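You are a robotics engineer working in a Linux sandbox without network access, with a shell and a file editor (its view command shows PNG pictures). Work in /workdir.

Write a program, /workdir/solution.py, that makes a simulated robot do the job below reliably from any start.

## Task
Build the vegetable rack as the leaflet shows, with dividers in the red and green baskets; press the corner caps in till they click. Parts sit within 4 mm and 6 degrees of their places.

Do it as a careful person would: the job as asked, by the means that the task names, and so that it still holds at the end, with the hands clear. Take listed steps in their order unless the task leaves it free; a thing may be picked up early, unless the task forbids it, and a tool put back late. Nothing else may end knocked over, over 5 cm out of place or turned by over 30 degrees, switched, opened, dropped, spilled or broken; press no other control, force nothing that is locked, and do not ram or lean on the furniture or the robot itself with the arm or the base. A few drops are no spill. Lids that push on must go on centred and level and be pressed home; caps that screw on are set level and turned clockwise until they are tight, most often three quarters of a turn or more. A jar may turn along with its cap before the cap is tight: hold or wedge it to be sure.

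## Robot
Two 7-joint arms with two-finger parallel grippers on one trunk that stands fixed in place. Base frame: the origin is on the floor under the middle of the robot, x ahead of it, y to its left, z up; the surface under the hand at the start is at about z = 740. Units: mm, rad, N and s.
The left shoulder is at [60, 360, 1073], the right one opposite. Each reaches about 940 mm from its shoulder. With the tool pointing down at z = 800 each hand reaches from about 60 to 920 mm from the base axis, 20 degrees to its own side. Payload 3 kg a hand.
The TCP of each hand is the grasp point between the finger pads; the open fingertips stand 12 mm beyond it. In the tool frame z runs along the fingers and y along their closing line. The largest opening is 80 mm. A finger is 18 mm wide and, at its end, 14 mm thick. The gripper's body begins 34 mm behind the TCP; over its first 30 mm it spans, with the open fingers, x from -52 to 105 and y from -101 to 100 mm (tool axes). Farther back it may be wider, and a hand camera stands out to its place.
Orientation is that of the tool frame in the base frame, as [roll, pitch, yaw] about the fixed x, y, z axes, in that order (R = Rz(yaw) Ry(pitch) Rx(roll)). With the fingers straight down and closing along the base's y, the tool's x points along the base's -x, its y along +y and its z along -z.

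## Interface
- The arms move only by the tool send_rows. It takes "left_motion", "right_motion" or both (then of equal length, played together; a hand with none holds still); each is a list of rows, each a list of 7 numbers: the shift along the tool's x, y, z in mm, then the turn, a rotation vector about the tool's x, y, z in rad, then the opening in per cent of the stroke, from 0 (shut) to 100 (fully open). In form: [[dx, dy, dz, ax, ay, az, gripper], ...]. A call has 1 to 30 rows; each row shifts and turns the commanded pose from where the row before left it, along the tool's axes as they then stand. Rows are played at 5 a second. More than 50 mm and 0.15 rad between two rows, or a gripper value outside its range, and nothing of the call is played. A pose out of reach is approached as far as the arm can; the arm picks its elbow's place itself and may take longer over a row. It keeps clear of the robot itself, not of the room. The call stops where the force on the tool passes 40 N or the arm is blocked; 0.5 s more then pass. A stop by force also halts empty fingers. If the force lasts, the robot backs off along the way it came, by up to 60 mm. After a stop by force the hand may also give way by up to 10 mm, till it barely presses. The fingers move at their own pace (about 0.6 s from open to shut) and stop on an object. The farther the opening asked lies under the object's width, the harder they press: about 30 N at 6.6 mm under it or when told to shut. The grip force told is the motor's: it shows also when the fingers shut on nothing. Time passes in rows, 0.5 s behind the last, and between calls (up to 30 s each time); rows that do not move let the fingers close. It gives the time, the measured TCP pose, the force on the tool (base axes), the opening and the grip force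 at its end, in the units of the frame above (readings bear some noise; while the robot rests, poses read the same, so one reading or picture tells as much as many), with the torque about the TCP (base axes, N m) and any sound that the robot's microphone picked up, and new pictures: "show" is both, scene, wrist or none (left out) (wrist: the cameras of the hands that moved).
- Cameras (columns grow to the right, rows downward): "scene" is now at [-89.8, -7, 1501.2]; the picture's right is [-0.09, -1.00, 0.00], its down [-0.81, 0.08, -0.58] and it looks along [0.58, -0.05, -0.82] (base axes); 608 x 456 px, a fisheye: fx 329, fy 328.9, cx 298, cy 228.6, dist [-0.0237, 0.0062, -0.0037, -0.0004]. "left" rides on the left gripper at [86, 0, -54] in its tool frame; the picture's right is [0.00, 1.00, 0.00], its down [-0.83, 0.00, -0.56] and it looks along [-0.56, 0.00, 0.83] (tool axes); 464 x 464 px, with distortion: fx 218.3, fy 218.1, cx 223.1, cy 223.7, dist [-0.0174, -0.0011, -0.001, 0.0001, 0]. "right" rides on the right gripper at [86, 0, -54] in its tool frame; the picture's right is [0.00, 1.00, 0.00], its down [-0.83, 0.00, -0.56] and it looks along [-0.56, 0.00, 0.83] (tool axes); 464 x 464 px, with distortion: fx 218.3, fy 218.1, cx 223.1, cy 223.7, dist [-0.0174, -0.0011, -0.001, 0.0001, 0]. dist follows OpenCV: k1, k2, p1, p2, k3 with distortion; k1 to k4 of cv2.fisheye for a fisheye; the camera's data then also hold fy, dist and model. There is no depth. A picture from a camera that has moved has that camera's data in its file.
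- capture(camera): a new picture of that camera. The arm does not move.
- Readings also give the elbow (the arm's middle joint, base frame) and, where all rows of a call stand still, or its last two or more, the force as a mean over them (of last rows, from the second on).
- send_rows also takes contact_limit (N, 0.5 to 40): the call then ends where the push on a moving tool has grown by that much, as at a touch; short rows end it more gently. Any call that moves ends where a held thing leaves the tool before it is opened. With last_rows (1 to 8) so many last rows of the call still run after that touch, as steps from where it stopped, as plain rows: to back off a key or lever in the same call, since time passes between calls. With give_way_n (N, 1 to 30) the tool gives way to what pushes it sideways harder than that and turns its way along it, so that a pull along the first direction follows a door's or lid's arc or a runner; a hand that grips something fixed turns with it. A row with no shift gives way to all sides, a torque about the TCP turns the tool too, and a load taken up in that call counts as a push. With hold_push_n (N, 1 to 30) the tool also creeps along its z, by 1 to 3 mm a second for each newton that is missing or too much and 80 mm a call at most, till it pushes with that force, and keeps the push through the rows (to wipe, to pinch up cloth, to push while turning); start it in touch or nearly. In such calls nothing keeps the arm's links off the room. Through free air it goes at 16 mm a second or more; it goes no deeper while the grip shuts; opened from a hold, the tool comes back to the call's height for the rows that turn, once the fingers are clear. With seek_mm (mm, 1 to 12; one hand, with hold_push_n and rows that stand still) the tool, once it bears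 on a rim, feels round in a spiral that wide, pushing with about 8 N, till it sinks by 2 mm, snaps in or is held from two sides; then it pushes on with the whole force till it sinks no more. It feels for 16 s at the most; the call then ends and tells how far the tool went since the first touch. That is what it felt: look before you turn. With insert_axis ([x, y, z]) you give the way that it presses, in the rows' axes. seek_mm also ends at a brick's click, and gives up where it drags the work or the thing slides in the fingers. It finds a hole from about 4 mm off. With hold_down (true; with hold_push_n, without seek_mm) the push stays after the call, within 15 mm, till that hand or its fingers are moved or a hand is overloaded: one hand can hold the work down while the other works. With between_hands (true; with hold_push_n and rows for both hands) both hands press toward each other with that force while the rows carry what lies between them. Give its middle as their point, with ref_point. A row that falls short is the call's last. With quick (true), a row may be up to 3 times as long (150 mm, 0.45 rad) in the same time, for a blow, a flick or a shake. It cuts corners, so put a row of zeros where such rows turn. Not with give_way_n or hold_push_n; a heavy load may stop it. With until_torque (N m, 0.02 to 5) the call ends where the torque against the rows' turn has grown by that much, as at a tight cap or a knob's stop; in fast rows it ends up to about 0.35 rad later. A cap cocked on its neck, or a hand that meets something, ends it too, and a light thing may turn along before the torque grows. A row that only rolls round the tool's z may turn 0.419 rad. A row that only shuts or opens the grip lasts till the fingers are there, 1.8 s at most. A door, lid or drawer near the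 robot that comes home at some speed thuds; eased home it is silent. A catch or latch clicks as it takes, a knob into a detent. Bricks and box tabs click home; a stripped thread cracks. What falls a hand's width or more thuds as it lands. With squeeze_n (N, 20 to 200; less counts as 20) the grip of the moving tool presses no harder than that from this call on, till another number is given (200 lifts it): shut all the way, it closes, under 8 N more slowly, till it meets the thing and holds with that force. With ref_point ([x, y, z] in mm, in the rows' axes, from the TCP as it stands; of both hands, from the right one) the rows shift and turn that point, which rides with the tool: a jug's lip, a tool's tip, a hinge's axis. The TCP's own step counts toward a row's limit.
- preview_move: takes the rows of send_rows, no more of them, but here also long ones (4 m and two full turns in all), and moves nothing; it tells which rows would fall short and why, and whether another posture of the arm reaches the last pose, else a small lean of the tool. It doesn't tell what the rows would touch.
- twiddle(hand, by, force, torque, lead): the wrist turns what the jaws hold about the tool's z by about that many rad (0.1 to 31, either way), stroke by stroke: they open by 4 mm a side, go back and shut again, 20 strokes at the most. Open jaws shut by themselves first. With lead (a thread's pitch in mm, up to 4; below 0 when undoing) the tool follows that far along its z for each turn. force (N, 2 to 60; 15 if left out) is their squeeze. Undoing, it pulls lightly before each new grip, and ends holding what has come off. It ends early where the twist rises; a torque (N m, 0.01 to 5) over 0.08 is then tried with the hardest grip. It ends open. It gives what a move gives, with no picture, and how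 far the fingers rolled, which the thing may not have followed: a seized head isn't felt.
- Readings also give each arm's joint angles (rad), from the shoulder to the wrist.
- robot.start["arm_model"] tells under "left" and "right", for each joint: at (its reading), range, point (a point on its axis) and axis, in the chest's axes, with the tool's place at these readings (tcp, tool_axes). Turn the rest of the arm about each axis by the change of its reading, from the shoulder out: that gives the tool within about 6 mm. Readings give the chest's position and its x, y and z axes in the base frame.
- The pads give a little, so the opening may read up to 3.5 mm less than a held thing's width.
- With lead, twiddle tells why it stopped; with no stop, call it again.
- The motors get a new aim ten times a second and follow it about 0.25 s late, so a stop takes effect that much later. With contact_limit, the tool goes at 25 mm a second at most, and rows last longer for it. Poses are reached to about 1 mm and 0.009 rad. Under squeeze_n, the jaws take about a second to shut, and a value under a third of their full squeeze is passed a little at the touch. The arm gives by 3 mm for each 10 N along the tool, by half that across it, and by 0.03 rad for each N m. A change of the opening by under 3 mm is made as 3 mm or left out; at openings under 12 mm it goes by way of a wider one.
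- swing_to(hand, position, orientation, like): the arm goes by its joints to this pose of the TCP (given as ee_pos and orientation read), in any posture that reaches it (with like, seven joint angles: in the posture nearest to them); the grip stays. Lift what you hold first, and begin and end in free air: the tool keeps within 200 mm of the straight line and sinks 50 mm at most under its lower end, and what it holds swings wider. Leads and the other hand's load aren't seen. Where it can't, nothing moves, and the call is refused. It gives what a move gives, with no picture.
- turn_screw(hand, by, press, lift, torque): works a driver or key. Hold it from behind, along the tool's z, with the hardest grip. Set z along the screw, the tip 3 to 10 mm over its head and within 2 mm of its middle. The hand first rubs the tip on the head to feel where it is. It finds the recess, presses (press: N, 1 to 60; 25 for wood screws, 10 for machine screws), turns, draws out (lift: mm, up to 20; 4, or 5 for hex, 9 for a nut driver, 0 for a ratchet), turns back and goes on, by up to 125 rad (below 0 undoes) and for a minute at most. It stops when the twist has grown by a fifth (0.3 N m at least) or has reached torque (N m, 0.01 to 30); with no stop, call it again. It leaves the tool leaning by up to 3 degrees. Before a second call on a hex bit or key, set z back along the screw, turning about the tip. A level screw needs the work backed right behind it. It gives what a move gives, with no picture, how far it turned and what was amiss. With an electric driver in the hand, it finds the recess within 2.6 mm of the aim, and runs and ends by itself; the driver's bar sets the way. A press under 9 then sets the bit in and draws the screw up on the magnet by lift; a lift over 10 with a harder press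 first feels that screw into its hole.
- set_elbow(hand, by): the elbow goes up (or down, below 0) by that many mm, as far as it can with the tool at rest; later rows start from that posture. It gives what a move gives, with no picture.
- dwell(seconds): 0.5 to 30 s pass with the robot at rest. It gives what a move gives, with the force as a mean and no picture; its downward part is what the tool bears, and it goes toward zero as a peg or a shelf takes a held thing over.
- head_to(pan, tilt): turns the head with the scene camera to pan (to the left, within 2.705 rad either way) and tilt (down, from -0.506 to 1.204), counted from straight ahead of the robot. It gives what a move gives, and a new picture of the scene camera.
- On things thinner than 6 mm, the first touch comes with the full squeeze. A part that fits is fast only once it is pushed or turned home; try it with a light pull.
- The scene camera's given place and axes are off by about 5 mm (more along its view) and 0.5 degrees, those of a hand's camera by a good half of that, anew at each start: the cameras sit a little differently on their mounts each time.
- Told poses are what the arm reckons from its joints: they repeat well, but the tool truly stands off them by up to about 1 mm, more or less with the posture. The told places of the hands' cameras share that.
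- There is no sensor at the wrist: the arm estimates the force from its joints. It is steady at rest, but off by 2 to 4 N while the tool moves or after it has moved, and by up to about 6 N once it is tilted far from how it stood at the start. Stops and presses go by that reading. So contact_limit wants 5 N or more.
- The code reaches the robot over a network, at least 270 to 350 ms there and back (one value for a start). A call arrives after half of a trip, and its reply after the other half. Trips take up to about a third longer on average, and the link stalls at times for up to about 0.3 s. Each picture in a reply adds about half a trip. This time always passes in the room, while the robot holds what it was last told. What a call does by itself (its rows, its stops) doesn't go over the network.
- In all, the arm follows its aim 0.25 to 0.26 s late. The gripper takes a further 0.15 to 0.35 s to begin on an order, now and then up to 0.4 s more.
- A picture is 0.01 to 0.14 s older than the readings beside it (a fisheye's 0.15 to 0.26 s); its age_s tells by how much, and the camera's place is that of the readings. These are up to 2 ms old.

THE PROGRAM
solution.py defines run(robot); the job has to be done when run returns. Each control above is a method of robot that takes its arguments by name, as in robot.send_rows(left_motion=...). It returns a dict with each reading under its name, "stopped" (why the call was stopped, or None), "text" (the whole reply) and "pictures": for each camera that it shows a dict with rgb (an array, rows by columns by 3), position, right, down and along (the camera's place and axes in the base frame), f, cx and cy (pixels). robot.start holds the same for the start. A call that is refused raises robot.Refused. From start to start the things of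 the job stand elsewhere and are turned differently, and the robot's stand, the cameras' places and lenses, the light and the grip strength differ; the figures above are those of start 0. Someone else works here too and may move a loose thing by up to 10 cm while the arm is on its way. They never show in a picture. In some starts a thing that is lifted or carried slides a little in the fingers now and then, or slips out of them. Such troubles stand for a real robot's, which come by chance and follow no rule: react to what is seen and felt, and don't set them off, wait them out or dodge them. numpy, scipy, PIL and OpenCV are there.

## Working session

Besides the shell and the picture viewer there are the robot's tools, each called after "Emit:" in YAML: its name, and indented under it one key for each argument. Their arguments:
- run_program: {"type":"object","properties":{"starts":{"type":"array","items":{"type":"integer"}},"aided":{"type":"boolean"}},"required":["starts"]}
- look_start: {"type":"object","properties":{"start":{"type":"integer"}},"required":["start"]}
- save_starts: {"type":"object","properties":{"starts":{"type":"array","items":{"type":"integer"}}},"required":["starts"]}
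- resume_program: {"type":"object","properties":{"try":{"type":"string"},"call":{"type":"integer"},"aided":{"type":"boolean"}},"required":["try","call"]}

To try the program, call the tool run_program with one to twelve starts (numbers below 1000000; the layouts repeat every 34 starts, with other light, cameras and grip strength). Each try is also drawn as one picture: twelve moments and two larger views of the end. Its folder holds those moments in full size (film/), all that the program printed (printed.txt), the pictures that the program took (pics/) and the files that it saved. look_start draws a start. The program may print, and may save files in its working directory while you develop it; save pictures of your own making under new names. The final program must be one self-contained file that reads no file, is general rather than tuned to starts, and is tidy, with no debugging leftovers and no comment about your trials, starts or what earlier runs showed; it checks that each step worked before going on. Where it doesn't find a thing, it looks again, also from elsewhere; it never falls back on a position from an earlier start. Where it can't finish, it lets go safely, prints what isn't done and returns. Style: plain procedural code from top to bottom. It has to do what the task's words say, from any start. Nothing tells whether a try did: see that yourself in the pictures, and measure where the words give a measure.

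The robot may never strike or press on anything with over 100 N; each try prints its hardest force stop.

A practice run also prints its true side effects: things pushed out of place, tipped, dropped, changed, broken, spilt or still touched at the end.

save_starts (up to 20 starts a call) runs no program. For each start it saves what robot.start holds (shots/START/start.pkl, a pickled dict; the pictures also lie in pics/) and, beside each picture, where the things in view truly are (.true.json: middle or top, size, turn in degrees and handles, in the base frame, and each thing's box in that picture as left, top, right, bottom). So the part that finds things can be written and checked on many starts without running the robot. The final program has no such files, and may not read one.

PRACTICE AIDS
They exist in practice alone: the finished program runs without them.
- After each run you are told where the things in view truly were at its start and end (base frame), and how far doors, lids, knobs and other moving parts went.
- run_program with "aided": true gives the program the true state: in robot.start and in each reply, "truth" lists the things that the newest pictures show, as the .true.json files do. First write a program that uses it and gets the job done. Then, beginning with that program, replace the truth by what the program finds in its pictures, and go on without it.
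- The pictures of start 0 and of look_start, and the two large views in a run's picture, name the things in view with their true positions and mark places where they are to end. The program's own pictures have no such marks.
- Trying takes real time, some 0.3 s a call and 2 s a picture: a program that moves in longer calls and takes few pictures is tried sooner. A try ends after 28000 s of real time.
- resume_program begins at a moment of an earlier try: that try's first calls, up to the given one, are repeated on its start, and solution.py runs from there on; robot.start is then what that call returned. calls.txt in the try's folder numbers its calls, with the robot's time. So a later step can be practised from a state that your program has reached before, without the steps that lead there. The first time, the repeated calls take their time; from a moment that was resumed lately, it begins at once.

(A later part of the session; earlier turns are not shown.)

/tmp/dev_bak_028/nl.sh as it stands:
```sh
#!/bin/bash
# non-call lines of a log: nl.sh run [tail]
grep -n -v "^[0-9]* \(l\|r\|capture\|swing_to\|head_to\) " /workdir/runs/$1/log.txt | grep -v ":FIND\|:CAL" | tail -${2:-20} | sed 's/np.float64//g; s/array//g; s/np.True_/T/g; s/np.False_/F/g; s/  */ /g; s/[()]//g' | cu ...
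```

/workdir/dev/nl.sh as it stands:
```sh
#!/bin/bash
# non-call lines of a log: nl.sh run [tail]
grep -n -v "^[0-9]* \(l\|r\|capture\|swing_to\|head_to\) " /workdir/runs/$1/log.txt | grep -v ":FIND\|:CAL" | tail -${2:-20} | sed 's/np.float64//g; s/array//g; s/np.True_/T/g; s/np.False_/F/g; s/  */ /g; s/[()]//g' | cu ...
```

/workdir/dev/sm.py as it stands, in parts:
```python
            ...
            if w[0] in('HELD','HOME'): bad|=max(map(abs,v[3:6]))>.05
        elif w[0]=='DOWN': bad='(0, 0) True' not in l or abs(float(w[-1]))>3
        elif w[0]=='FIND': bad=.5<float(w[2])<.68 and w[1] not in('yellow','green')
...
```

Emit:
run_program:
  starts: [214,254,207,241,236,258,220,231]
  aided: true

```text
start 214: the program ran to its end; ended at 763 s after 315 calls; force stops 0; side effects: none; picture: runs/038_start214/film.png
truly, at the start (base frame, mm): yellow rack basket middle [548.0, 374.0, 777.0], turned 77.0 degrees; green rack basket middle [606.0, -233.0, 777.0], turned 57.0 degrees; rack post middle [385.0, 220.0, 800.0], turned -90.0 degrees; rack post middle [385.0, 285.0, 800.0], turned -90.0 degrees; rack post middle [315.0, 220.0, 800.0], turned -90.0 degrees; rack post middle [315.0, 285.0, 800.0], turned -90.0 degrees; rack post middle [385.0, -80.0, 800.0], turned -90.0 degrees; rack post middle [385.0, -145.0, 800.0], turned -90.0 degrees; rack post middle [315.0, -80.0, 800.0], turned -90.0 degrees; rack post middle [315.0, -145.0, 800.0], turned -90.0 degrees; basket divider middle [350.0, 145.0, 780.0], turned -90.0 degrees; basket divider middle [350.0, 95.0, 780.0], turned -90.0 degrees; basket divider middle [350.0, 45.0, 780.0], turned -90.0 degrees; basket divider middle [350.0, -5.0, 780.0], turned -90.0 degrees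; corner cap middle [303.0, 433.0, 765.0], turned 85.0 degrees; corner cap middle [399.0, 408.0, 765.0], turned -78.0 degrees
truly, at the end (base frame, mm): yellow rack basket middle [521.0, 70.0, 895.0], turned -90.0 degrees; green rack basket middle [522.0, 70.0, 1005.0], turned 90.0 degrees; rack post middle [464.0, 173.0, 950.0], turned -90.0 degrees; rack post middle [580.0, 173.0, 950.0], turned -104.0 degrees; rack post middle [464.0, -33.0, 950.0], turned -120.0 degrees; rack post middle [579.0, 173.0, 840.0], turned -60.0 degrees; rack post middle [463.0, -33.0, 840.0], turned -90.0 degrees; rack post middle [463.0, 173.0, 840.0], turned -45.0 degrees; basket divider middle [522.0, 106.0, 1012.0], turned -90.0 degrees; basket divider middle [522.0, 106.0, 792.0], turned -90.0 degrees; basket divider middle [523.0, 34.0, 1012.0], turned -90.0 degrees; corner cap middle [580.0, 173.0, 1032.0], turned 41.0 degrees; corner cap middle [464.0, 173.0, 1032.0], turned 162.0 degrees; corner cap middle [580.0, -33.0, 1032.0], turned 3.0 degrees; corner cap middle [464.0, -33.0, 1032.0], turned -4.0 degrees
The rack is built; 4 clicks were heard.

start 254: the program ran to its end; ended at 720 s after 304 calls; force stops 0; side effects: none; picture: runs/038_start254/film.png
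truly, at the start (base frame, mm): yellow rack basket middle [520.0, 295.0, 777.0], turned -90.0 degrees; green rack basket middle [526.0, -306.0, 777.0], turned 88.0 degrees; rack post middle [385.0, 170.0, 800.0], turned -90.0 degrees; rack post middle [385.0, 235.0, 800.0], turned -90.0 degrees; rack post middle [315.0, 170.0, 800.0], turned -90.0 degrees; rack post middle [315.0, 235.0, 800.0], turned -90.0 degrees; rack post middle [385.0, -130.0, 800.0], turned -90.0 degrees; rack post middle [385.0, -195.0, 800.0], turned -90.0 degrees; rack post middle [315.0, -130.0, 800.0], turned -90.0 degrees; rack post middle [315.0, -195.0, 800.0], turned -90.0 degrees; basket divider middle [350.0, 95.0, 780.0], turned -90.0 degrees; basket divider middle [350.0, 45.0, 780.0], turned -90.0 degrees; basket divider middle [350.0, -5.0, 780.0], turned -90.0 degrees; basket divider middle [350.0, -55.0, 780.0], turned -90.0 degrees; corner cap middle [397.0, 354.0, 765.0], turned 135.0 degrees; corner cap middle [256.0, 321.0, 753.0], turned 21.0 degrees
truly, at the end (base frame, mm): yellow rack basket middle [521.0, 20.0, 895.0], turned -90.0 degrees; green rack basket middle [522.0, 20.0, 1005.0], turned 90.0 degrees; rack post middle [579.0, 123.0, 840.0], turned -75.0 degrees; rack post middle [463.0, 122.0, 950.0], turned -105.0 degrees; rack post middle [579.0, 123.0, 950.0], turned -89.0 degrees; rack post middle [463.0, 123.0, 840.0], turned -104.0 degrees; rack post middle [463.0, -83.0, 840.0], turned -89.0 degrees; rack post middle [464.0, -83.0, 950.0], turned -89.0 degrees; basket divider middle [522.0, 56.0, 1012.0], turned -90.0 degrees; basket divider middle [521.0, 56.0, 792.0], turned -90.0 degrees; basket divider middle [522.0, -16.0, 1012.0], turned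 -90.0 degrees; corner cap middle [463.0, 123.0, 1032.0], turned 46.0 degrees; corner cap middle [580.0, -83.0, 1032.0], turned -83.0 degrees; corner cap middle [579.0, 123.0, 1032.0], turned 10.0 degrees; corner cap middle [464.0, -83.0, 1032.0], turned 160.0 degrees; chai holder middle [380.0, 840.0, 749.0], turned -90.0 degrees
The rack is built; 4 clicks were heard.

start 207: the program ran to its end; ended at 722 s after 285 calls; force stops 0; side effects: none; picture: runs/038_start207/film.png
truly, at the start (base frame, mm): yellow rack basket middle [855.0, 355.0, 777.0], turned -85.0 degrees; green rack basket middle [874.0, -264.0, 777.0], turned 136.0 degrees; rack post middle [685.0, 170.0, 800.0], turned -90.0 degrees; rack post middle [685.0, 235.0, 800.0], turned -90.0 degrees; rack post middle [615.0, 170.0, 800.0], turned -90.0 degrees; rack post middle [615.0, 235.0, 800.0], turned -90.0 degrees; rack post middle [685.0, -130.0, 800.0], turned -90.0 degrees; rack post middle [685.0, -195.0, 800.0], turned -90.0 degrees; rack post middle [615.0, -130.0, 800.0], turned -90.0 degrees; rack post middle [615.0, -195.0, 800.0], turned -90.0 degrees; basket divider middle [650.0, 95.0, 780.0], turned -90.0 degrees; basket divider middle [650.0, 45.0, 780.0], turned -90.0 degrees; basket divider middle [650.0, -5.0, 780.0], turned -90.0 degrees; basket divider middle [650.0, -55.0, 780.0], turned -90.0 degrees; corner cap middle [739.0, 398.0, 765.0], turned 149.0 degrees; corner cap middle [640.0, 375.0, 765.0], turned 36.0 degrees
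truly, at the end (base frame, mm): yellow rack basket middle [820.0, 20.0, 895.0], turned -90.0 degrees; green rack basket middle [820.0, 21.0, 1005.0], turned 91.0 degrees; rack post middle [761.0, 123.0, 840.0], turned -90.0 degrees; rack post middle [877.0, 123.0, 840.0], turned -30.0 degrees; rack post middle [761.0, 123.0, 950.0], turned -89.0 degrees; rack post middle [877.0, 124.0, 950.0], turned -89.0 degrees; rack post middle [762.0, -83.0, 840.0], turned -90.0 degrees; rack post middle [763.0, -83.0, 950.0], turned -89.0 degrees; basket divider middle [819.0, 57.0, 1012.0], turned -90.0 degrees; basket divider middle [820.0, -16.0, 792.0], turned -90.0 degrees; basket divider middle [820.0, -16.0, 1012.0], turned -89.0 degrees; corner cap middle [761.0, 123.0, 1032.0], turned -151.0 degrees; corner cap middle [877.0, 124.0, 1032.0], turned 5.0 degrees; corner cap middle [879.0, -82.0, 1032.0], turned -7.0 degrees; corner cap middle [763.0, -83.0, 1032.0], turned -164.0 degrees
The rack is built; 4 clicks were heard.

start 241: the program ran to its end; ended at 785 s after 299 calls; force stops 0; side effects: none; picture: runs/038_start241/film.png
truly, at the start (base frame, mm): yellow rack basket middle [855.0, 355.0, 777.0], turned -85.0 degrees; green rack basket middle [874.0, -264.0, 777.0], turned 136.0 degrees; rack post middle [685.0, 170.0, 800.0], turned -90.0 degrees; rack post middle [685.0, 235.0, 800.0], turned -90.0 degrees; rack post middle [615.0, 170.0, 800.0], turned -90.0 degrees; rack post middle [615.0, 235.0, 800.0], turned -90.0 degrees; rack post middle [685.0, -130.0, 800.0], turned -90.0 degrees; rack post middle [685.0, -195.0, 800.0], turned -90.0 degrees; rack post middle [615.0, -130.0, 800.0], turned -90.0 degrees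; rack post middle [615.0, -195.0, 800.0], turned -90.0 degrees; basket divider middle [650.0, 95.0, 780.0], turned -90.0 degrees; basket divider middle [650.0, 45.0, 780.0], turned -90.0 degrees; basket divider middle [650.0, -5.0, 780.0], turned -90.0 degrees; basket divider middle [650.0, -55.0, 780.0], turned -90.0 degrees; corner cap middle [739.0, 398.0, 765.0], turned 149.0 degrees; corner cap middle [640.0, 375.0, 765.0], turned 36.0 degrees
truly, at the end (base frame, mm): yellow rack basket middle [822.0, 19.0, 895.0], turned -90.0 degrees; green rack basket middle [822.0, 19.0, 1005.0], turned 90.0 degrees; rack post middle [763.0, 122.0, 840.0], turned -89.0 degrees; rack post middle [879.0, 123.0, 840.0], turned -30.0 degrees; rack post middle [763.0, 122.0, 950.0], turned -90.0 degrees; rack post middle [879.0, 123.0, 950.0], turned -89.0 degrees; rack post middle [764.0, -84.0, 840.0], turned -89.0 degrees; rack post middle [764.0, -84.0, 950.0], turned -90.0 degrees; basket divider middle [821.0, 55.0, 1012.0], turned -90.0 degrees; basket divider middle [820.0, 55.0, 792.0], turned -90.0 degrees; basket divider middle [822.0, -17.0, 1012.0], turned -90.0 degrees; corner cap middle [763.0, 122.0, 1032.0], turned -165.0 degrees; corner cap middle [879.0, 122.0, 1032.0], turned 36.0 degrees; corner cap middle [765.0, -84.0, 1032.0], turned -164.0 degrees
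The rack is built; 4 clicks were heard.

start 236: the program ran to its end; ended at 1027 s after 378 calls; force stops 0; side effects: none; picture: runs/038_start236/film.png
truly, at the start (base frame, mm): yellow rack basket middle [570.0, 345.0, 777.0], turned -90.0 degrees; green rack basket middle [632.0, -219.0, 777.0], turned 153.0 degrees; rack post middle [435.0, 220.0, 800.0], turned -90.0 degrees; rack post middle [435.0, 285.0, 800.0], turned -90.0 degrees; rack post middle [365.0, 220.0, 800.0], turned -90.0 degrees; rack post middle [365.0, 285.0, 800.0], turned -90.0 degrees; rack post middle [435.0, -80.0, 800.0], turned -90.0 degrees; rack post middle [435.0, -145.0, 800.0], turned -90.0 degrees; rack post middle [365.0, -80.0, 800.0], turned -90.0 degrees; rack post middle [365.0, -145.0, 800.0], turned -90.0 degrees; basket divider middle [400.0, 145.0, 780.0], turned -90.0 degrees; basket divider middle [400.0, 95.0, 780.0], turned -90.0 degrees; basket divider middle [400.0, 45.0, 780.0], turned -90.0 degrees; basket divider middle [400.0, -5.0, 780.0], turned -90.0 degrees; corner cap middle [395.0, 415.0, 765.0], turned 105.0 degrees; corner cap middle [447.0, 391.0, 765.0], turned -14.0 degrees
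truly, at the end (base frame, mm): yellow rack basket middle [571.0, 70.0, 895.0], turned -90.0 degrees; green rack basket middle [571.0, 69.0, 1005.0], turned -90.0 degrees; rack post middle [513.0, 172.0, 950.0], turned -90.0 degrees; rack post middle [513.0, -33.0, 950.0], turned -120.0 degrees; rack post middle [629.0, -33.0, 950.0], turned -136.0 degrees; rack post middle [628.0, -33.0, 840.0], turned -90.0 degrees; rack post middle [512.0, 173.0, 840.0], turned -60.0 degrees; rack post middle [512.0, -33.0, 840.0], turned -90.0 degrees; basket divider middle [571.0, 105.0, 1012.0], turned -90.0 degrees; basket divider middle [571.0, 106.0, 792.0], turned -90.0 degrees; basket divider middle [571.0, 34.0, 792.0], turned -90.0 degrees; basket divider middle [571.0, 33.0, 1012.0], turned -90.0 degrees; corner cap middle [629.0, -34.0, 1032.0], turned 0.0 degrees; corner cap middle [513.0, 172.0, 1032.0], turned -119.0 degrees; corner cap middle [474.0, -35.0, 765.0], turned 172.0 degrees; corner cap middle [629.0, 172.0, 1032.0], turned 134.0 degrees
Trying again, as the cap wasn't gripped.
Trying again, as the cap wasn't gripped.
Trying again, as the cap wasn't gripped.
Trying again, as the cap wasn't gripped.
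Stopped, as no grip gets a cap to its place. Not done: caps on the green basket.

start 258: the program ran to its end; ended at 776 s after 318 calls; force stops 0; side effects: none; picture: runs/038_start258/film.png
truly, at the start (base frame, mm): yellow rack basket middle [554.0, 350.0, 777.0], turned 98.0 degrees; green rack basket middle [611.0, -319.0, 777.0], turned 48.0 degrees; rack post middle [435.0, 170.0, 800.0], turned -90.0 degrees; rack post middle [435.0, 235.0, 800.0], turned -90.0 degrees; rack post middle [365.0, 170.0, 800.0], turned -90.0 degrees; rack post middle [365.0, 235.0, 800.0], turned -90.0 degrees; rack post middle [435.0, -130.0, 800.0], turned -90.0 degrees; rack post middle [435.0, -195.0, 800.0], turned -90.0 degrees; rack post middle [365.0, -130.0, 800.0], turned -90.0 degrees; rack post middle [365.0, -195.0, 800.0], turned -90.0 degrees; basket divider middle [400.0, 95.0, 780.0], turned -90.0 degrees; basket divider middle [400.0, 45.0, 780.0], turned -90.0 degrees; basket divider middle [400.0, -5.0, 780.0], turned -90.0 degrees; basket divider middle [400.0, -55.0, 780.0], turned -90.0 degrees; corner cap middle [334.0, 285.0, 765.0], turned 159.0 degrees; corner cap middle [305.0, 338.0, 751.0], turned -54.0 degrees
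truly, at the end (base frame, mm): yellow rack basket middle [572.0, 19.0, 895.0], turned 90.0 degrees; green rack basket middle [573.0, 20.0, 1005.0], turned 90.0 degrees; rack post middle [630.0, 122.0, 840.0], turned -90.0 degrees; rack post middle [515.0, 123.0, 950.0], turned -90.0 degrees; rack post middle [631.0, 122.0, 950.0], turned -76.0 degrees; rack post middle [514.0, 123.0, 840.0], turned -75.0 degrees; rack post middle [513.0, -84.0, 840.0], turned -90.0 degrees; rack post middle [629.0, -84.0, 840.0], turned -90.0 degrees; rack post middle [514.0, -83.0, 950.0], turned -90.0 degrees; rack post middle [630.0, -84.0, 950.0], turned -89.0 degrees; basket divider middle [573.0, 56.0, 1012.0], turned -90.0 degrees; basket divider middle [572.0, 55.0, 792.0], turned -90.0 degrees; basket divider middle [572.0, -16.0, 1012.0], turned -90.0 degrees; corner cap middle [630.0, -84.0, 1032.0], turned 39.0 degrees; corner cap middle [515.0, 123.0, 1032.0], turned 146.0 degrees; corner cap middle [631.0, 122.0, 1032.0], turned 60.0 degrees
The rack is built; 4 clicks were heard.

start 220: the program ran to its end; ended at 918 s after 375 calls; force stops 0; side effects: none; picture: runs/038_start220/film.png
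truly, at the start (base frame, mm): yellow rack basket middle [520.0, 295.0, 777.0], turned -90.0 degrees; green rack basket middle [526.0, -306.0, 777.0], turned 88.0 degrees; rack post middle [385.0, 170.0, 800.0], turned -90.0 degrees; rack post middle [385.0, 235.0, 800.0], turned -90.0 degrees; rack post middle [315.0, 170.0, 800.0], turned -90.0 degrees; rack post middle [315.0, 235.0, 800.0], turned -90.0 degrees; rack post middle [385.0, -130.0, 800.0], turned -90.0 degrees; rack post middle [385.0, -195.0, 800.0], turned -90.0 degrees; rack post middle [315.0, -130.0, 800.0], turned -90.0 degrees; rack post middle [315.0, -195.0, 800.0], turned -90.0 degrees; basket divider middle [350.0, 95.0, 780.0], turned -90.0 degrees; basket divider middle [350.0, 45.0, 780.0], turned -90.0 degrees; basket divider middle [350.0, -5.0, 780.0], turned -90.0 degrees; basket divider middle [350.0, -55.0, 780.0], turned -90.0 degrees; corner cap middle [397.0, 354.0, 765.0], turned 135.0 degrees; corner cap middle [256.0, 321.0, 753.0], turned 21.0 degrees
truly, at the end (base frame, mm): yellow rack basket middle [520.0, 19.0, 895.0], turned -89.0 degrees; green rack basket middle [521.0, 18.0, 1005.0], turned 91.0 degrees; rack post middle [461.0, 121.0, 950.0], turned -104.0 degrees; rack post middle [461.0, 122.0, 840.0], turned -104.0 degrees; rack post middle [463.0, -85.0, 840.0], turned -90.0 degrees; rack post middle [464.0, -85.0, 950.0], turned -80.0 degrees; basket divider middle [521.0, 54.0, 1012.0], turned -89.0 degrees; basket divider middle [521.0, -17.0, 1012.0], turned -89.0 degrees; corner cap middle [577.0, 122.0, 1032.0], turned 122.0 degrees; corner cap middle [580.0, -84.0, 1032.0], turned -9.0 degrees; corner cap middle [464.0, -85.0, 1032.0], turned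 102.0 degrees; corner cap middle [461.0, 121.0, 1032.0], turned 29.0 degrees; enamel tumbler middle [545.0, 735.0, 778.0], turned -90.0 degrees; chai holder middle [380.0, 840.0, 749.0], turned -90.0 degrees
Trying again, as the right arm stopped: stopped in row 4 (right hand): the held thing left the tool; the commanded pose is now the measured one.
Trying again, as the right arm stopped: out of reach.
The rack is built; 4 clicks were heard.

start 231: the program ran to its end; ended at 780 s after 305 calls; force stops 0; side effects: none; picture: runs/038_start231/film.png
truly, at the start (base frame, mm): yellow rack basket middle [727.0, 338.0, 777.0], turned -107.0 degrees; green rack basket middle [739.0, -234.0, 777.0], turned -99.0 degrees; rack post middle [585.0, 170.0, 800.0], turned -90.0 degrees; rack post middle [585.0, 235.0, 800.0], turned -90.0 degrees; rack post middle [515.0, 170.0, 800.0], turned -90.0 degrees; rack post middle [515.0, 235.0, 800.0], turned -90.0 degrees; rack post middle [585.0, -130.0, 800.0], turned -90.0 degrees; rack post middle [585.0, -195.0, 800.0], turned -90.0 degrees; rack post middle [515.0, -130.0, 800.0], turned -90.0 degrees; rack post middle [515.0, -195.0, 800.0], turned -90.0 degrees; basket divider middle [550.0, 95.0, 780.0], turned -90.0 degrees; basket divider middle [550.0, 45.0, 780.0], turned -90.0 degrees; basket divider middle [550.0, -5.0, 780.0], turned -90.0 degrees; basket divider middle [550.0, -55.0, 780.0], turned -90.0 degrees; corner cap middle [538.0, 304.0, 765.0], turned -124.0 degrees; corner cap middle [530.0, 128.0, 765.0], turned -103.0 degrees
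truly, at the end (base frame, mm): yellow rack basket middle [722.0, 21.0, 895.0], turned -90.0 degrees; green rack basket middle [722.0, 21.0, 1005.0], turned -90.0 degrees; rack post middle [663.0, 124.0, 840.0], turned -91.0 degrees; rack post middle [780.0, 124.0, 840.0], turned -105.0 degrees; rack post middle [664.0, 124.0, 950.0], turned -91.0 degrees; rack post middle [780.0, 124.0, 950.0], turned -91.0 degrees; rack post middle [663.0, -82.0, 840.0], turned -91.0 degrees; rack post middle [663.0, -82.0, 950.0], turned -91.0 degrees; basket divider middle [722.0, 57.0, 1012.0], turned -91.0 degrees; basket divider middle [722.0, 57.0, 792.0], turned -90.0 degrees; basket divider middle [721.0, -15.0, 792.0], turned -90.0 degrees; basket divider middle [722.0, -15.0, 1012.0], turned -91.0 degrees; corner cap middle [664.0, 125.0, 1032.0], turned -65.0 degrees; corner cap middle [663.0, -81.0, 1032.0], turned -88.0 degrees; corner cap middle [779.0, -82.0, 1032.0], turned -139.0 degrees; corner cap middle [780.0, 124.0, 1032.0], turned -1.0 degrees
Trying again, as the cap wasn't seen where it had been.
The rack is built; 4 clicks were heard.
```

```bash
cd /workdir/dev && python3 sm.py 038; ./nl.sh 038_start236 70 260
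```

```text
038_start207 cpu 152.278532024 real 745.3017845153809 {'CAL': 0.82, 'PRE': 0.77, 'HELD': 0.69, 'RACK': 0.85, 'HOME': 0.75}
   71: DOWN divider False True -0.5
   90: DOWN divider False True 0.3
   108: DOWN post False True 0.6
   126: DOWN post False True 0.2
   143: DOWN post False True -0.5
   161: DOWN post False True -0.3
   179: DOWN yellow False True 0.1
   196: DOWN post False True 0.2
   214: DOWN post False True -0.2
   232: DOWN post False True -0.7
   250: DOWN post False True 0.3
   266: DOWN green False True -0.8
   285: DOWN divider False True 0.0
   304: DOWN divider False True -0.1
038_start214 cpu 185.677102788 real 805.1528692245483 {'CAL': 0.81, 'PRE': 0.72, 'HELD': 0.63, 'RACK': 0.75, 'HOME': 0.58}
   56: FIND cap 0.66 [302.32 432.77 763.93] 1.0 True
   65: NOTE search cap [398.9 408.16 752. ] [(np.float64(0.83), array([398.92, 407.67, 763.82]), np.float64(1.0), np.True_), (np.float64(0.8), array([302.65, 432.18, 763.8 ]), np.float64(1.0), np.T
   72: NOTE search cap [398.92 407.67 763.82] [(np.float64(0.86), array([399.12, 407.91, 763.57]), np.float64(1.0), np.True_), (np.float64(0.76), array([399. , 407.82, 763.39]), np.float64(1.0), np
   73: NOTE found cap 0.86 [399.12 407.91 763.57] 1.0 | err [ 0.12 -0.09 0.07] tilt 0/0
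   80: NOTE search cap [302.32 432.77 752. ] [(np.float64(0.81), array([302.76, 432.71, 763.9 ]), np.float64(1.0), np.True_), (np.float64(0.72), array([303.33, 432.85, 774.77]), np.float64(-0.99), 
   87: NOTE search cap [302.76 432.71 763.9 ] [(np.float64(0.81), array([302.95, 432.84, 763.58]), np.float64(1.0), np.True_), (np.float64(0.71), array([302.84, 432.79, 763.48]), np.float64(1.0), n
   88: NOTE found cap 0.81 [302.95 432.84 763.58] 1.0 | err [-0.05 -0.16 0.08] tilt 0/0
   101: DOWN divider False True 0.2
   119: DOWN divider False True -0.1
   137: DOWN post False True -0.2
   154: DOWN post False True 0.3
   170: DOWN cap False True 0.1
   187: DOWN post False True -0.1
   204: DOWN post False True -0.1
038_start220 cpu 186.296484823 real 892.2413420677185 {'CAL': 0.73, 'PRE': 0.64, 'HELD': 0.69, 'RACK': 0.8, 'HOME': 0.69}
   64: NOTE search cap [ 246.94 -171.82 752. ] [(np.float64(0.67), array([ 248.87, -173.49, 752.29]), np.float64(-0.0), np.True_), (np.float64(0.53), array([ 250.5 , -174.85, 747.5 ]), np.float64(-
   71: NOTE search cap [ 248.87 -173.49 752.29] [(np.float64(0.72), array([ 248.81, -173.69, 752.51]), np.float64(-0.0), np.True_), (np.float64(0.63), array([ 248.83, -173.73, 752.45]), np.float64(
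   72: NOTE found cap 0.72 [ 248.81 -173.69 752.51] -0.0 | err [ -8.68 -494.53 -0.49] tilt 90/0
   86: DOWN divider False True 0.3
   104: DOWN divider False True -0.1
   122: DOWN post False True 0.1
   139: DOWN cap False True 0.5
   154: DOWN post False True 0.3
   171: DOWN post False True -0.1
   189: DOWN post False True -0.9
   205: DOWN yellow False True 0.2
   222: DOWN post False True 0.5
   239: DOWN post False True 0.5
   251: 182 r 12 t 461.4 [317.6, -128.7, 921.6] [3.141, ] stopped in row 4 (right hand): the held thing left the tool; the commanded pose is now the measured one
038_start231 cpu 176.125080696 real 808.0879967212677 {'CAL': 0.93, 'PRE': 0.14, 'HELD': 0.77, 'RACK': 0.83, 'HOME': 0.75}
   71: DOWN divider False True 0.1
   89: DOWN divider False True 0.5
   107: DOWN post False True -0.2
   125: DOWN post False True 0.4
   142: DOWN post False True 0.2
   160: DOWN post False True 0.2
   176: DOWN yellow False True -0.2
   193: DOWN post False True -0.1
   211: DOWN post False True 0.1
   228: DOWN post False True -0.1
   246: DOWN post False True -0.1
   263: DOWN green False True -0.2
   280: DOWN divider False True 0.3
   299: DOWN divider False True -0.3
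038_start236 cpu 291.219827072 real 989.4518413543701 {'CAL': 0.82, 'PRE': 0.68, 'HELD': 0.81, 'RACK': 0.88, 'HOME': 0.82}
   71: DOWN divider False True -0.1
   89: DOWN divider False True -0.4
   107: DOWN post False True -0.3
   124: DOWN post False True 0.2
   142: DOWN post False True -0.5
   154: NOTE missed 4.881993981385466 37.2
   155: HITCH the cap wasn't gripped
   164: NOTE rack 0.81 [ 0.5 0.64 -0.24] 
   172: NOTE search cap [473.48 -35.4 752. ] [(np.float64(0.78), array([473.33, -35.85, 763.82]), np.float64(1.0), np.True_), (np.float64(0.68), array([472.93, -36. , 763.67]), np.float64(1.0), np.T
   179: NOTE search cap [473.33 -35.85 763.82] [(np.float64(0.8), array([473.49, -35.53, 763.66]), np.float64(1.0), np.True_), (np.float64(0.71), array([473.26, -35.66, 763.6 ]), np.float64(1.0), np
   180: NOTE found cap 0.8 [473.49 -35.53 763.66] 1.0 | err [ 26.49 -426.53 0.16] tilt 0/0
   188: NOTE missed 4.2341280312099885 37.4
   189: HITCH the cap wasn't gripped
   198: NOTE rack 0.83 [-0.07 0.02 -0.23] 
038_start241 cpu 161.825048114 real 785.5260124206543 {'CAL': 0.74, 'PRE': 0.72, 'HELD': 0.59, 'RACK': 0.8, 'HOME': 0.66}
   56: FIND cap 0.67 [739.08 397.95 763.8 ] 1.0 True
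   65: NOTE search cap [739.08 397.95 752. ] [(np.float64(0.76), array([739. , 397.83, 763.88]), np.float64(1.0), np.True_), (np.float64(0.67), array([739.19, 397.8 , 763.51]), np.float64(1.0), np.
   72: NOTE search cap [739. 397.83 763.88] [(np.float64(0.73), array([739.18, 397.83, 763.96]), np.float64(1.0), np.True_), (np.float64(0.63), array([739.07, 397.69, 764.09]), np.float64(1.0), np.
   73: NOTE found cap 0.73 [739.18 397.83 763.96] 1.0 | err [ 0.18 -0.17 0.46] tilt 0/0
   86: DOWN divider False True -0.6
   105: DOWN divider False True -1.1
   123: DOWN post False True 0.2
   141: DOWN post False True 0.3
   154: HELD post 0.59 [-0.19 0.04 -0.33] [ 0. 0. -0.] | err [-0.03 0.32 -0.22] tilt 0/0
   158: DOWN post False True 0.8
   176: DOWN post False True -0.3
   194: DOWN yellow False True 0.4
   211: DOWN post False True -0.0
   229: DOWN post False True 0.1
038_start254 cpu 165.089310998 real 782.6236116886139 {'CAL': 0.8, 'PRE': 0.78, 'HELD': 0.8, 'RACK': 0.83, 'HOME': 0.68}
   56: FIND cap 0.63 [ 249.03 -175.47 752.4 ] 0.0 True
   64: NOTE search cap [ 249.03 -175.47 752. ] [(np.float64(0.68), array([ 249.11, -175.21, 752.03]), np.float64(-0.0), np.True_), (np.float64(0.58), array([ 249.11, -175.3 , 751.42]), np.float64(-
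   71: NOTE search cap [ 249.11 -175.21 752.03] [(np.float64(0.75), array([ 248.85, -175.12, 751.95]), np.float64(-0.0), np.True_), (np.float64(0.65), array([ 248.87, -175.13, 751.6 ]), np.float64(
   72: NOTE found cap 0.75 [ 248.85 -175.12 751.95] -0.0 | err [ -8.64 -495.97 -1.05] tilt 90/0
   86: DOWN divider False True -0.4
   104: DOWN divider False True 0.0
   122: DOWN post False True -1.2
   139: DOWN cap False True 0.3
   154: DOWN post False True -0.2
   171: DOWN post False True -0.3
   189: DOWN post False True 0.0
   205: DOWN yellow False True 0.9
   222: DOWN post False True -0.2
   239: DOWN post False True -0.7
038_start258 cpu 168.748762992 real 812.7579236030579 {'CAL': 0.81, 'PRE': 0.75, 'HELD': 0.81, 'RACK': 0.71, 'HOME': 0.65}
   65: NOTE search cap [306.91 337.78 752. ] [(np.float64(0.79), array([306.88, 337.68, 750.7 ]), np.float64(0.47), np.True_), (np.float64(0.71), array([306.86, 337.64, 749.85]), np.float64(0.45), 
   72: NOTE search cap [306.88 337.68 750.7 ] [(np.float64(0.82), array([306.79, 337.37, 750.51]), np.float64(0.47), np.True_), (np.float64(0.73), array([306.81, 337.41, 750.19]), np.float64(0.45),
   73: NOTE found cap 0.82 [306.79 337.37 750.51] 0.47 | err [ 0.47 -0.64 0.22] tilt 62/62
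   86: DOWN divider False True -0.9
   104: DOWN divider False True 0.1
   122: DOWN post False True 0.8
   138: DOWN cap False True 0.5
   153: DOWN post False True -0.4
   171: DOWN post False True -0.6
   188: DOWN post False True -0.2
   205: DOWN yellow False True -0.4
   222: DOWN post False True 0.3
   239: DOWN post False True -0.1
   257: DOWN post False True -0.2
344:HELD post 0.88 [ 0.69 -0.12 0.32] [-0. 0.01 0. ] | err [ 0.49 -0.02 -0.42] tilt 1/0
345:RACK yellow 0.92 [ 0.05 -0.16 -0.03] 0.002 | err [ 0.17 -0.19 -0.03] tilt 0/0
348:DOWN post False True -0.1
352:HOME post 0.85 [-0.06 -0.18 0.5 ] [-0. 0. -0.] | err [-0.1 0.77 0.5 ] tilt 0/0
353:PLAN post left 6.3 [364.71 220.24 799.93] [512.35 -33.28 950. ] [-0.36 0.05 0.14 -0.59 0.08 0.12] [ 0. 0. 19.]
356:PRE post 0.83 [ 0.02 -0.47 0.02] | err [-0.27 -0.24 -0.05] tilt 0/0
361:HELD post 0.86 [ 0.19 -0.12 0.46] [0. 0.01 0. ] | err [-0.43 0.44 0.78] tilt 1/0
362:RACK yellow 0.96 [-0.28 0.29 0.28] -0.0 | err [-0.11 0.11 0.29] tilt 0/0
365:DOWN post False True 0.2
369:HOME post 0.88 [0.31 0.56 1.45] [ 0. -0. -0.] | err [-0.39 1.35 1.45] tilt 0/0
370:PLAN post left 6.8 [364.49 284.81 799.96] [628.06 -32.79 950. ] [-0.02 0. 0.15 -0.44 0.06 0.14] [ 0. 0. 19.]
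373:PRE post 0.79 [ 0.43 -0.04 0. ] | err [-0.08 -0.23 -0.04] tilt 0/0
378:HELD post 0.84 [-0.17 -0.11 -0.25] [-0. 0. -0.] | err [-0.05 0.47 0.32] tilt 0/0
379:RACK yellow 0.97 [ 0.15 -0.55 0.03] 0.002 | err [ 0.05 -0.44 0.03] tilt 0/0
382:DOWN post False True 0.6
386:HOME post 0.87 [-0.05 0.17 1.05] [-0. 0. 0.] | err [-0.54 -0.1 1.05] tilt 0/0
387:PLAN green right 4.6 [ 631.33 -220.63 801.35] [ 570.05 69.56 1030. ] [ 0.62 0. 0. -0.93 0. 0. ] [ 0. 66.2 -24. ]
392:PRE green 0.82 [0.24 0.45 0.24] | err [-0.46 -1.19 -0.41] tilt 0/0
397:HELD green 0.91 [ 0.66 0.97 -2. ] [-0. -0.01 0. ] | err [-0.31 -0.64 0.52] tilt 1/1
400:DOWN green False True 1.3
404:HOME green 0.82 [-0.06 0.09 0.01] [-0. 0. -0.] | err [-0.89 -0.31 0.01] tilt 0/0
405:PLAN divider left 5.2 [400. 144.81 779.66] [ 569.93 105.86 1012. ] [ 0.57 -0. -0. 0.47 0. 0. ] [0. 0. 7.]
410:PRE divider 0.95 [ 0.27 0.17 -0.15] | err [ 0.26 -0.02 -0.49] tilt 0/0
415:HELD divider 0.91 [ 0.27 -0.25 -0.02] [ 0. 0.01 -0. ] | err [-0.17 0.38 0.32] tilt 0/0
416:RACK green 0.88 [ 0.75 0.79 -0.26] -0.0 | err [-0.24 0.36 -0.25] tilt 0/0
419:DOWN divider False True -0.1
424:HOME divider 1.0 [ 0.85 -0.62 -0.4 ] [ 0. -0. -0.] | err [ 0.54 0.03 -0.4 ] tilt 0/0
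425:PLAN divider left 6.3 [399.75 -5.36 779.7 ] [ 570.91 34.05 1012. ] [ 0.82 0. -0. 0.57 0. 0. ] [0. 0. 7.]
428:PRE divider 0.97 [ 0.61 0.42 -0.39] | err [ 0.36 0.06 -0.69] tilt 0/0
433:HELD divider 0.94 [ 0.71 -0.14 0.11] [ 0. 0.01 -0. ] | err [-0.13 -0.14 -0.21] tilt 1/0
434:RACK green 0.9 [-0.27 -0.2 -0.04] 0.0 | err [-0.5 0.18 -0.04] tilt 0/0
437:DOWN divider False True -0.2
442:HOME divider 0.99 [ 0.11 0.14 -0.11] [-0. -0. -0.] | err [-0.24 -0.01 -0.1 ] tilt 0/0
443:PLAN cap left inf [473.42 -35.97 763.66] [ 512.17 172.95 1030. ] [ 0.77 1.04 -1.08 -0.65 -0.91 -1.19] [-1.99 0. 11.83]
444:PLAN cap left inf [473.42 -35.97 763.66] [ 364.3 -145.75 767.5 ] [ 0.77 1.04 -1.08 1.03 1.29 -0.77] [-1.99 0. 11.83]
445:PLAN cap left inf [473.42 -35.97 763.66] [ 420. 70.15 1020. ] [-3.55 3.09 0.55 -1.26 1.5 0.47] [ 0. 0. -14.]
446:PLAN cap left -4.8 [ 382.4 -242.84 764. ] [ 628.16 173.35 1030. ] [-0.49 0. -0. -0.46 0. 0. ] [ 0. 0. 14.]
449:PRE cap 0.81 [ 0.76 0.76 -0.07] | err [ -63.84 -633.09 0.43] tilt 0/0
454:HELD cap 0.92 [-0.22 -0.02 -0.83] [0. 0.03 0. ] | err [ 182.86 -219.98 326.43] tilt 2/0
455:RACK green 0.89 [ 0.54 -0.45 -0.15] -0.001 | err [ 0.06 -0.28 -0.15] tilt 0/0
458:DOWN cap False True 0.3
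460:PUSH -0.1 1
464:HOME cap 0.91 [-0.14 -0.41 -0.96] [ 0. -0. -0.] | err [ 181.98 -218.53 265.54] tilt 0/0
465:PLAN cap left inf [473.42 -35.97 763.66] [ 512.78 172.54 1030. ] [ 0.77 1.04 -1.08 -0.65 -0.91 -1.19] [-1.99 0. 11.83]
466:PLAN cap left inf [473.42 -35.97 763.66] [ 364.3 -145.75 767.5 ] [ 0.77 1.04 -1.08 1.03 1.29 -0.77] [-1.99 0. 11.83]
467:PLAN cap left inf [473.42 -35.97 763.66] [ 420. 69.7 1020. ] [-3.55 3.09 0.55 -1.26 1.5 0.48] [ 0. 0. -14.]
468:PLAN cap left 8.4 [446.16 390.59 763.95] [ 512.78 172.54 1030. ] [-0.34 -0. -0. -1.7 0. 0. ] [-0. 0. 14.]
471:PRE cap 0.7 [ 0.59 0.45 -0.05] | err [-0.26 0.04 0.39] tilt 0/0
476:HELD cap 0.92 [-0.49 0.63 -0.7 ] [0. 0.02 0. ] | err [0.28 0.51 0.6 ] tilt 1/0
477:RACK green 0.88 [-0.15 0.21 0.03] 0.003 | err [-0.09 -0.08 0.03] tilt 0/0
480:DOWN cap False True 2.2
482:PUSH 0.7 2
486:HOME cap 0.86 [ 0.25 -0.03 -0.17] [ 0. 0. -0.] | err [ 0.27 -0.63 -0.66] tilt 0/0
487:PLAN cap left inf [473.42 -35.97 763.66] [ 513.46 -33.4 1030. ] [ 0.77 1.04 -1.08 0.72 0.99 -1.13] [-1.99 0. 11.83]
488:PLAN cap left inf [473.42 -35.97 763.66] [ 364.3 -145.75 767.5 ] [ 0.77 1.04 -1.08 1.03 1.29 -0.77] [-1.99 0. 11.83]
489:PLAN cap left inf [473.42 -35.97 763.66] [ 420. 69.91 1020. ] [-3.55 3.09 0.55 -1.26 1.5 0.47] [ 0. 0. -14.]
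490:PLAN cap left 14.3 [394.32 415. 764.02] [ 629.46 -32.78 1030. ] [-0.42 -0. -0. -1.49 0. 0. ] [-0. 0. 14.]
493:PRE cap 0.77 [ 0.13 -0.12 -0.08] | err [-0.55 -0.12 0.44] tilt 0/0
498:HELD cap 0.94 [-0.17 0.24 -1.14] [-0. 0.02 -0. ] | err [ 0.16 -0.49 -0.16] tilt 1/1
499:RACK green 0.92 [-0.48 -0.32 0.06] 0.0 | err [-0.58 -0.42 0.07] tilt 0/0
502:DOWN cap False True 0.4
504:PUSH 0.1 3
508:HOME cap 0.88 [0.62 0.31 0.01] [-0. 0. 0.] | err [ 0.17 0.24 -0.48] tilt 0/0
509:PLAN cap left inf [473.42 -35.97 763.66] [ 513.02 -33.75 1030. ] [ 0.77 1.04 -1.08 0.72 0.99 -1.12] [-1.99 0. 11.83]
510:PLAN cap left inf [473.42 -35.97 763.66] [ 364.3 -145.75 767.5 ] [ 0.77 1.04 -1.08 1.03 1.29 -0.77] [-1.99 0. 11.83]
511:PLAN cap left inf [473.42 -35.97 763.66] [ 420. 69.59 1020. ] [-3.55 3.09 0.55 -1.26 1.5 0.48] [ 0. 0. -14.]
512:PLAN cap left inf [473.42 -35.97 763.66] [ 513.02 -33.75 1030. ] [ 0.77 1.04 -1.08 0.72 0.99 -1.12] [-1.99 0. 11.83]
513:PLAN cap left inf [473.42 -35.97 763.66] [ 364.3 -145.75 767.5 ] [ 0.77 1.04 -1.08 1.03 1.29 -0.77] [-1.99 0. 11.83]
514:PLAN cap left inf [473.42 -35.97 763.66] [ 420. 69.59 1020. ] [-3.55 3.09 0.55 -1.26 1.5 0.48] [ 0. 0. -14.]
516:cpu 291.219827072 real 989.4518413543701
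```

View /workdir/runs/038_start236/film.png

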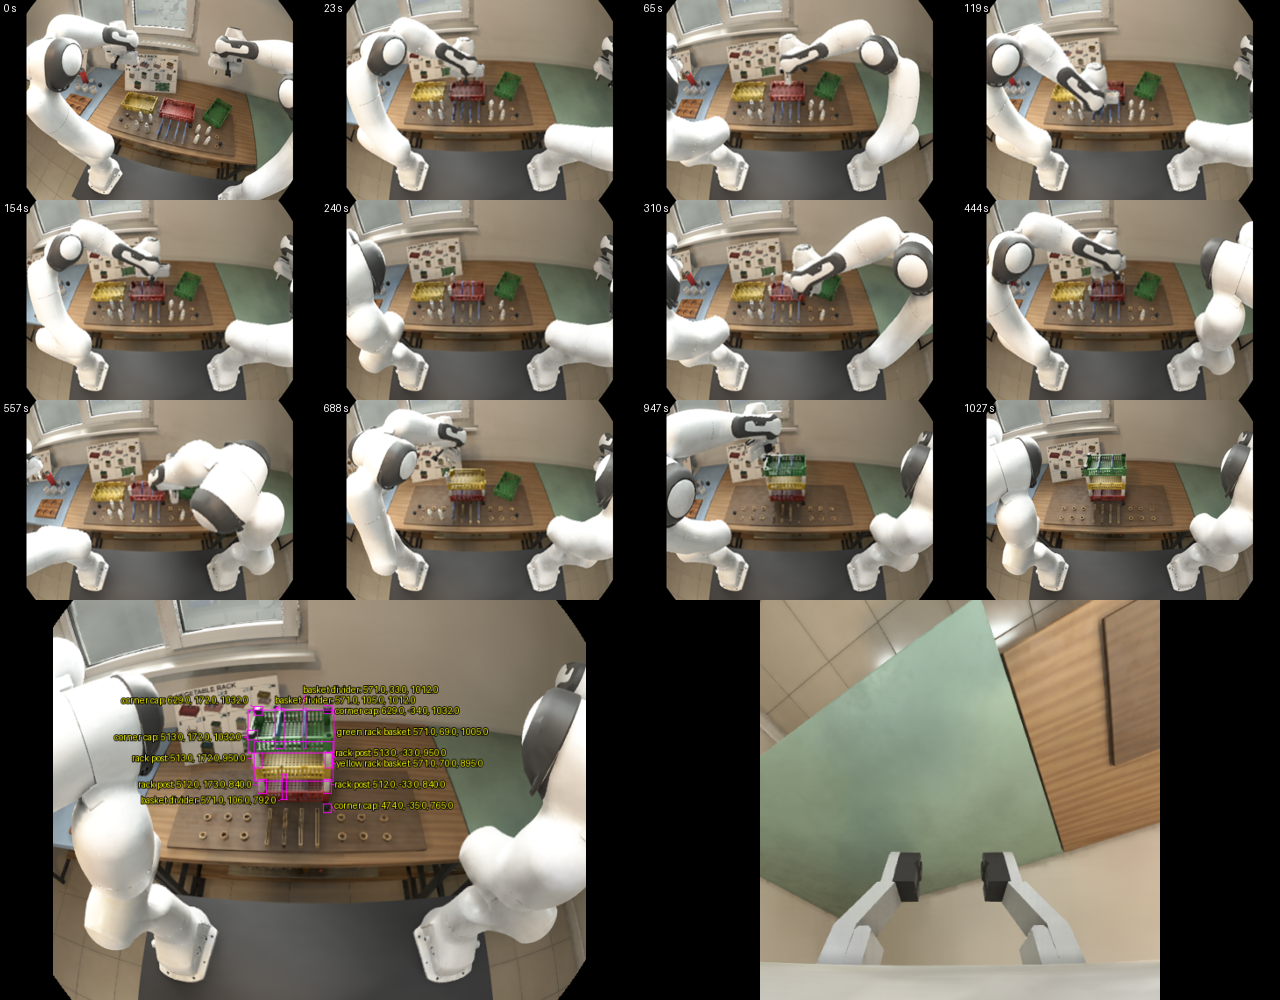

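```bash
cd /workdir/dev && sed -n 140,300p ../runs/038_start236/log.txt | grep -v "capture\|NOTE search" | sed 's/np.float64//g; s/array//g; s/  */ /g' | cut -c1-290 | grep -n -B7 -A1 "NOTE missed" | cut -c1-300; sed -i "s/'(0, 0) True' not in l/'False True' not in l/" sm.py; python3 sm.py 038_start220 038_start231| cut -c1-220
```

```text
6-HOME post 0.87 [-0.32 0.06 -0.2 ] [-0. 0. -0.] | err [-1.25 -0.82 -0.2 ] tilt 0/0
7-PLAN cap right 12.5 [473.58 -35.82 763.85] [ 434.22 -145.93 767.5 ] [ 0.93 0. -0. -0.27 0. -0. ] [-0. 0. 14.]
8-100 r 14 t 271.2 [473.2, -36.6, 812.5] [3.14, -0.001, 2.882] F [-1.5, -1.6, -0.6] w 37.2 q [ 0.58 0.4 0.08 2.3 -0.07 0.44 0.97]
9-PRE cap 0.82 [-0.1 0.42 -0.02] | err [ 26.48 -426.4 0.33] tilt 0/0
10-102 r 7 9 t 274.3 [473.4, -35.4, 784.2] [3.133, 0.0, 2.883] F [-0.3, -2.0, -0.6] w 37.2 q [ 0.58 0.47 0.07 2.29 -0.08 0.38 0.98] stopped in row 7 (right hand): the force on the tool changed by as much as was asked; the commanded pose now lies on the row's line, as far along as the tool go
11-103 r 1 t 275.3 [473.2, -35.2, 788.8] [-3.14, 0.001, 2.883] F [0.3, -1.2, 0.0] w 37.2 q [ 0.59 0.46 0.07 2.29 -0.08 0.39 0.98]
12-104 r 3 11 t 276.8 [474.1, -33.8, 782.4] [3.119, 0.003, 2.882] F [-2.7, -0.7, 8.4] w 37.2 q [ 0.58 0.48 0.08 2.29 -0.07 0.35 0.97]
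13:NOTE missed 4.881993981385466 37.2
14-HITCH the cap wasn't gripped
--
28-NOTE found cap 0.8 [473.49 -35.53 763.66] 1.0 | err [ 26.49 -426.53 0.16] tilt 0/0
29-PLAN cap right 12.9 [473.49 -35.53 763.66] [ 434.22 -145.93 767.5 ] [-2.21 0. 0. -0.27 0. -0. ] [ 0. -0. 14.]
30-128 r 10 t 344.6 [473.3, -35.5, 813.1] [-3.138, -0.004, -0.257] F [0.2, -1.7, -0.7] w 37.4 q [ 0.14 0.46 0.48 2.29 -0.46 0.48 -1.9 ]
31-PRE cap 0.75 [-0.12 -0.09 0.01] | err [ 26.37 -426.62 0.17] tilt 0/0
32-130 r 8 9 t 347.8 [473.7, -35.5, 784.3] [-3.136, 0.003, -0.265] F [-0.7, -0.5, -0.4] w 37.4 q [ 0.17 0.53 0.43 2.26 -0.51 0.44 -1.85] stopped in row 8 (right hand): the force on the tool changed by as much as was asked; the commanded pose now lies on the row's line, as far along as the too
33-131 r 1 t 348.9 [474.0, -35.9, 788.8] [-3.14, 0.003, -0.267] F [-1.2, -1.4, -0.5] w 37.4 q [ 0.17 0.52 0.44 2.26 -0.5 0.45 -1.86]
34-132 r 3 11 t 350.3 [473.4, -34.7, 781.8] [-3.128, -0.005, -0.253] F [-0.8, -1.5, 7.2] w 37.4 q [ 0.18 0.54 0.42 2.27 -0.53 0.42 -1.85]
35:NOTE missed 4.2341280312099885 37.4
36-HITCH the cap wasn't gripped
--
51-PLAN cap left 13.6 [473.56 -35.9 763.63] [ 434.22 -145.93 767.5 ] [ 0.5 -0. -0. 0.15 0. -0. ] [-0. 0. 14.]
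52-154 r 22 t 419.7 [327.2, -669.1, 1151.5] [3.14, -0.002, 2.633] F [0.1, -0.9, -1.9] w 80.0 q [-1.42 -0.54 0.47 2.33 0.24 1.31 -0.57]
53-157 l 29 t 427.3 [477.2, -34.8, 810.4] [3.14, 0.007, 2.885] F [1.2, 2.5, 0.6] w 37.0 q [ 0.48 0.52 0.26 2.12 -0.27 0.53 0.69]
54-PRE cap 0.81 [0.8 1.33 0.01] | err [ 27.36 -425.57 0.14] tilt 0/0
55-159 l 7 9 t 430.2 [475.0, -33.9, 784.4] [3.136, 0.0, 2.878] F [0.5, 2.7, 2.4] w 37.0 q [ 0.5 0.58 0.24 2.1 -0.29 0.49 0.7 ] stopped in row 7 (left hand): the force on the tool changed by as much as was asked; the commanded pose now lies on the row's line, as far along as the tool got
56-160 l 1 t 431.2 [475.0, -33.7, 788.9] [-3.141, -0.002, 2.877] F [0.7, 3.3, 1.3] w 37.0 q [ 0.49 0.57 0.25 2.11 -0.28 0.5 0.69]
57-161 l 3 11 t 433.0 [474.4, -34.2, 783.6] [3.133, 0.002, 2.885] F [0.0, 2.4, 2.9] w 37.0 q [ 0.51 0.58 0.23 2.1 -0.29 0.49 0.71] stopped in row 3 (left hand): the force on the tool changed by as much as was asked; the commanded pose now lies on the row's line, as far along as the tool got
58:NOTE missed 5.974225380358481 37.0
59-HITCH the cap wasn't gripped
--
74-182 r 22 t 492.6 [327.4, -669.1, 1150.2] [3.138, 0.003, 2.636] F [-0.4, -0.4, -1.1] w 80.0 q [-1.62 -0.6 0.62 2.33 0.35 1.33 -0.67]
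75-185 l 30 t 500.4 [516.7, 41.8, 872.9] [-3.14, 0.002, 0.105] F [0.4, 1.3, 1.5] w 36.7 q [ 0.4 0.34 0.2 2.2 -0.11 0.62 -2.35]
76-186 l 4 t 502.2 [474.0, -34.1, 809.5] [-3.136, 0.007, -0.26] F [2.0, 1.9, 1.1] w 36.7 q [ 0.52 0.52 0.23 2.12 -0.22 0.54 -2.49]
77-PRE cap 0.68 [0.08 1.44 0.17] | err [ 26.6 -425.44 0.13] tilt 0/0
78-188 l 7 9 t 505.1 [474.0, -34.6, 783.9] [-3.141, -0.005, -0.258] F [0.3, 1.1, 0.7] w 36.7 q [ 0.53 0.57 0.21 2.11 -0.26 0.47 -2.46] stopped in row 7 (left hand): the force on the tool changed by as much as was asked; the commanded pose now lies on the row's line, as far along as the tool g
79-189 l 1 t 506.2 [473.9, -34.4, 789.0] [3.14, -0.003, -0.258] F [0.1, 1.2, -0.6] w 36.7 q [ 0.53 0.56 0.22 2.12 -0.25 0.48 -2.47]
80-190 l 3 11 t 507.9 [473.9, -34.8, 782.6] [-3.133, -0.011, -0.255] F [-1.2, 1.2, 2.6] w 36.7 q [ 0.54 0.58 0.2 2.11 -0.27 0.47 -2.44] stopped in row 3 (left hand): the force on the tool changed by as much as was asked; the commanded pose now lies on the row's line, as far along as the tool 
81:NOTE missed 4.995871187540458 36.7
82-HITCH the cap wasn't gripped
038_start220 cpu 186.296484823 real 892.2413420677185 {'CAL': 0.73, 'PRE': 0.64, 'HELD': 0.69, 'RACK': 0.8, 'HOME': 0.69}
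   64: NOTE search cap [ 246.94 -171.82 752. ] [(np.float64(0.67), array([ 248.87, -173.49, 752.29]), np.float64(-0.0), np.True_), (np.float64(0.53), array([ 250.5 , -174.85, 747.5 ]), np.float64(-
   71: NOTE search cap [ 248.87 -173.49 752.29] [(np.float64(0.72), array([ 248.81, -173.69, 752.51]), np.float64(-0.0), np.True_), (np.float64(0.63), array([ 248.83, -173.73, 752.45]), np.float64(
   72: NOTE found cap 0.72 [ 248.81 -173.69 752.51] -0.0 | err [ -8.68 -494.53 -0.49] tilt 90/0
   251: 182 r 12 t 461.4 [317.6, -128.7, 921.6] [3.141, ] stopped in row 4 (right hand): the held thing left the tool; the commanded pose is now the measured one
   252: HITCH the right arm stopped: stopped in row 4 (right hand): the held thing left the tool; the commanded pose is now the measured one
   263: NOTE rack 0.78 [-1.23 -0.41 0.37] | err [-0.05 0.05 0.37] tilt 0/0
   271: NOTE search post [ 317.61 -128.66 752. ] [(np.float64(0.8), array([ 315.19, -128.95, 800.09]), np.float64(1.0), np.True_), (np.float64(0.77), array([ 315.05, -129.03, 800.14]), np.float64(-1
   272: NOTE found post 0.8 [ 315.19 -128.95 800.09] 1.0 | err [0.19 1.05 0.09] tilt 0/0
   361: PREVIEW 21
   363: PREVIEW 23
   365: PREVIEW 24
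   366: PREVIEW 24
   405: HOME cap 0.77 [ 3.91 -1.18 -2.73] [-0. 0. -0.] | err [ 2.8 -1.45 -3.22] tilt 0/0
   409: PREVIEW 12
038_start231 cpu 176.125080696 real 808.0879967212677 {'CAL': 0.93, 'PRE': 0.14, 'HELD': 0.77, 'RACK': 0.83, 'HOME': 0.75}
   308: PRE cap 0.14 [ 3.54 7.04 -0.06] | err [-47.15 9.43 0.56] tilt 0/0
   309: HITCH the cap wasn't seen where it had been
   317: NOTE rack 0.8 [ 0.14 0.09 -0.34] | err [ 0.34 -0.75 -0.35] tilt 0/0
   324: NOTE search cap [530.31 128.4 752. ] [(np.float64(0.79), array([580.94, 124.97, 763.71]), np.float64(1.0), np.True_), (np.float64(0.69), array([580.89, 125.05, 763.38]), np.float64(1.0), np.
   331: NOTE search cap [580.94 124.97 763.71] [(np.float64(0.77), array([581.06, 125.12, 763.74]), np.float64(1.0), np.True_), (np.float64(0.67), array([580.77, 125.11, 763.58]), np.float64(1.0), n
   332: NOTE found cap 0.77 [581.06 125.12 763.74] 1.0 | err [ 0.06 -0.88 0.24] tilt 0/0
   343: HELD cap 0.81 [0.97 0.13 0.47] [0. 0.09 0. ] | err [ 0.02 -1.11 0.48] tilt 5/0
```

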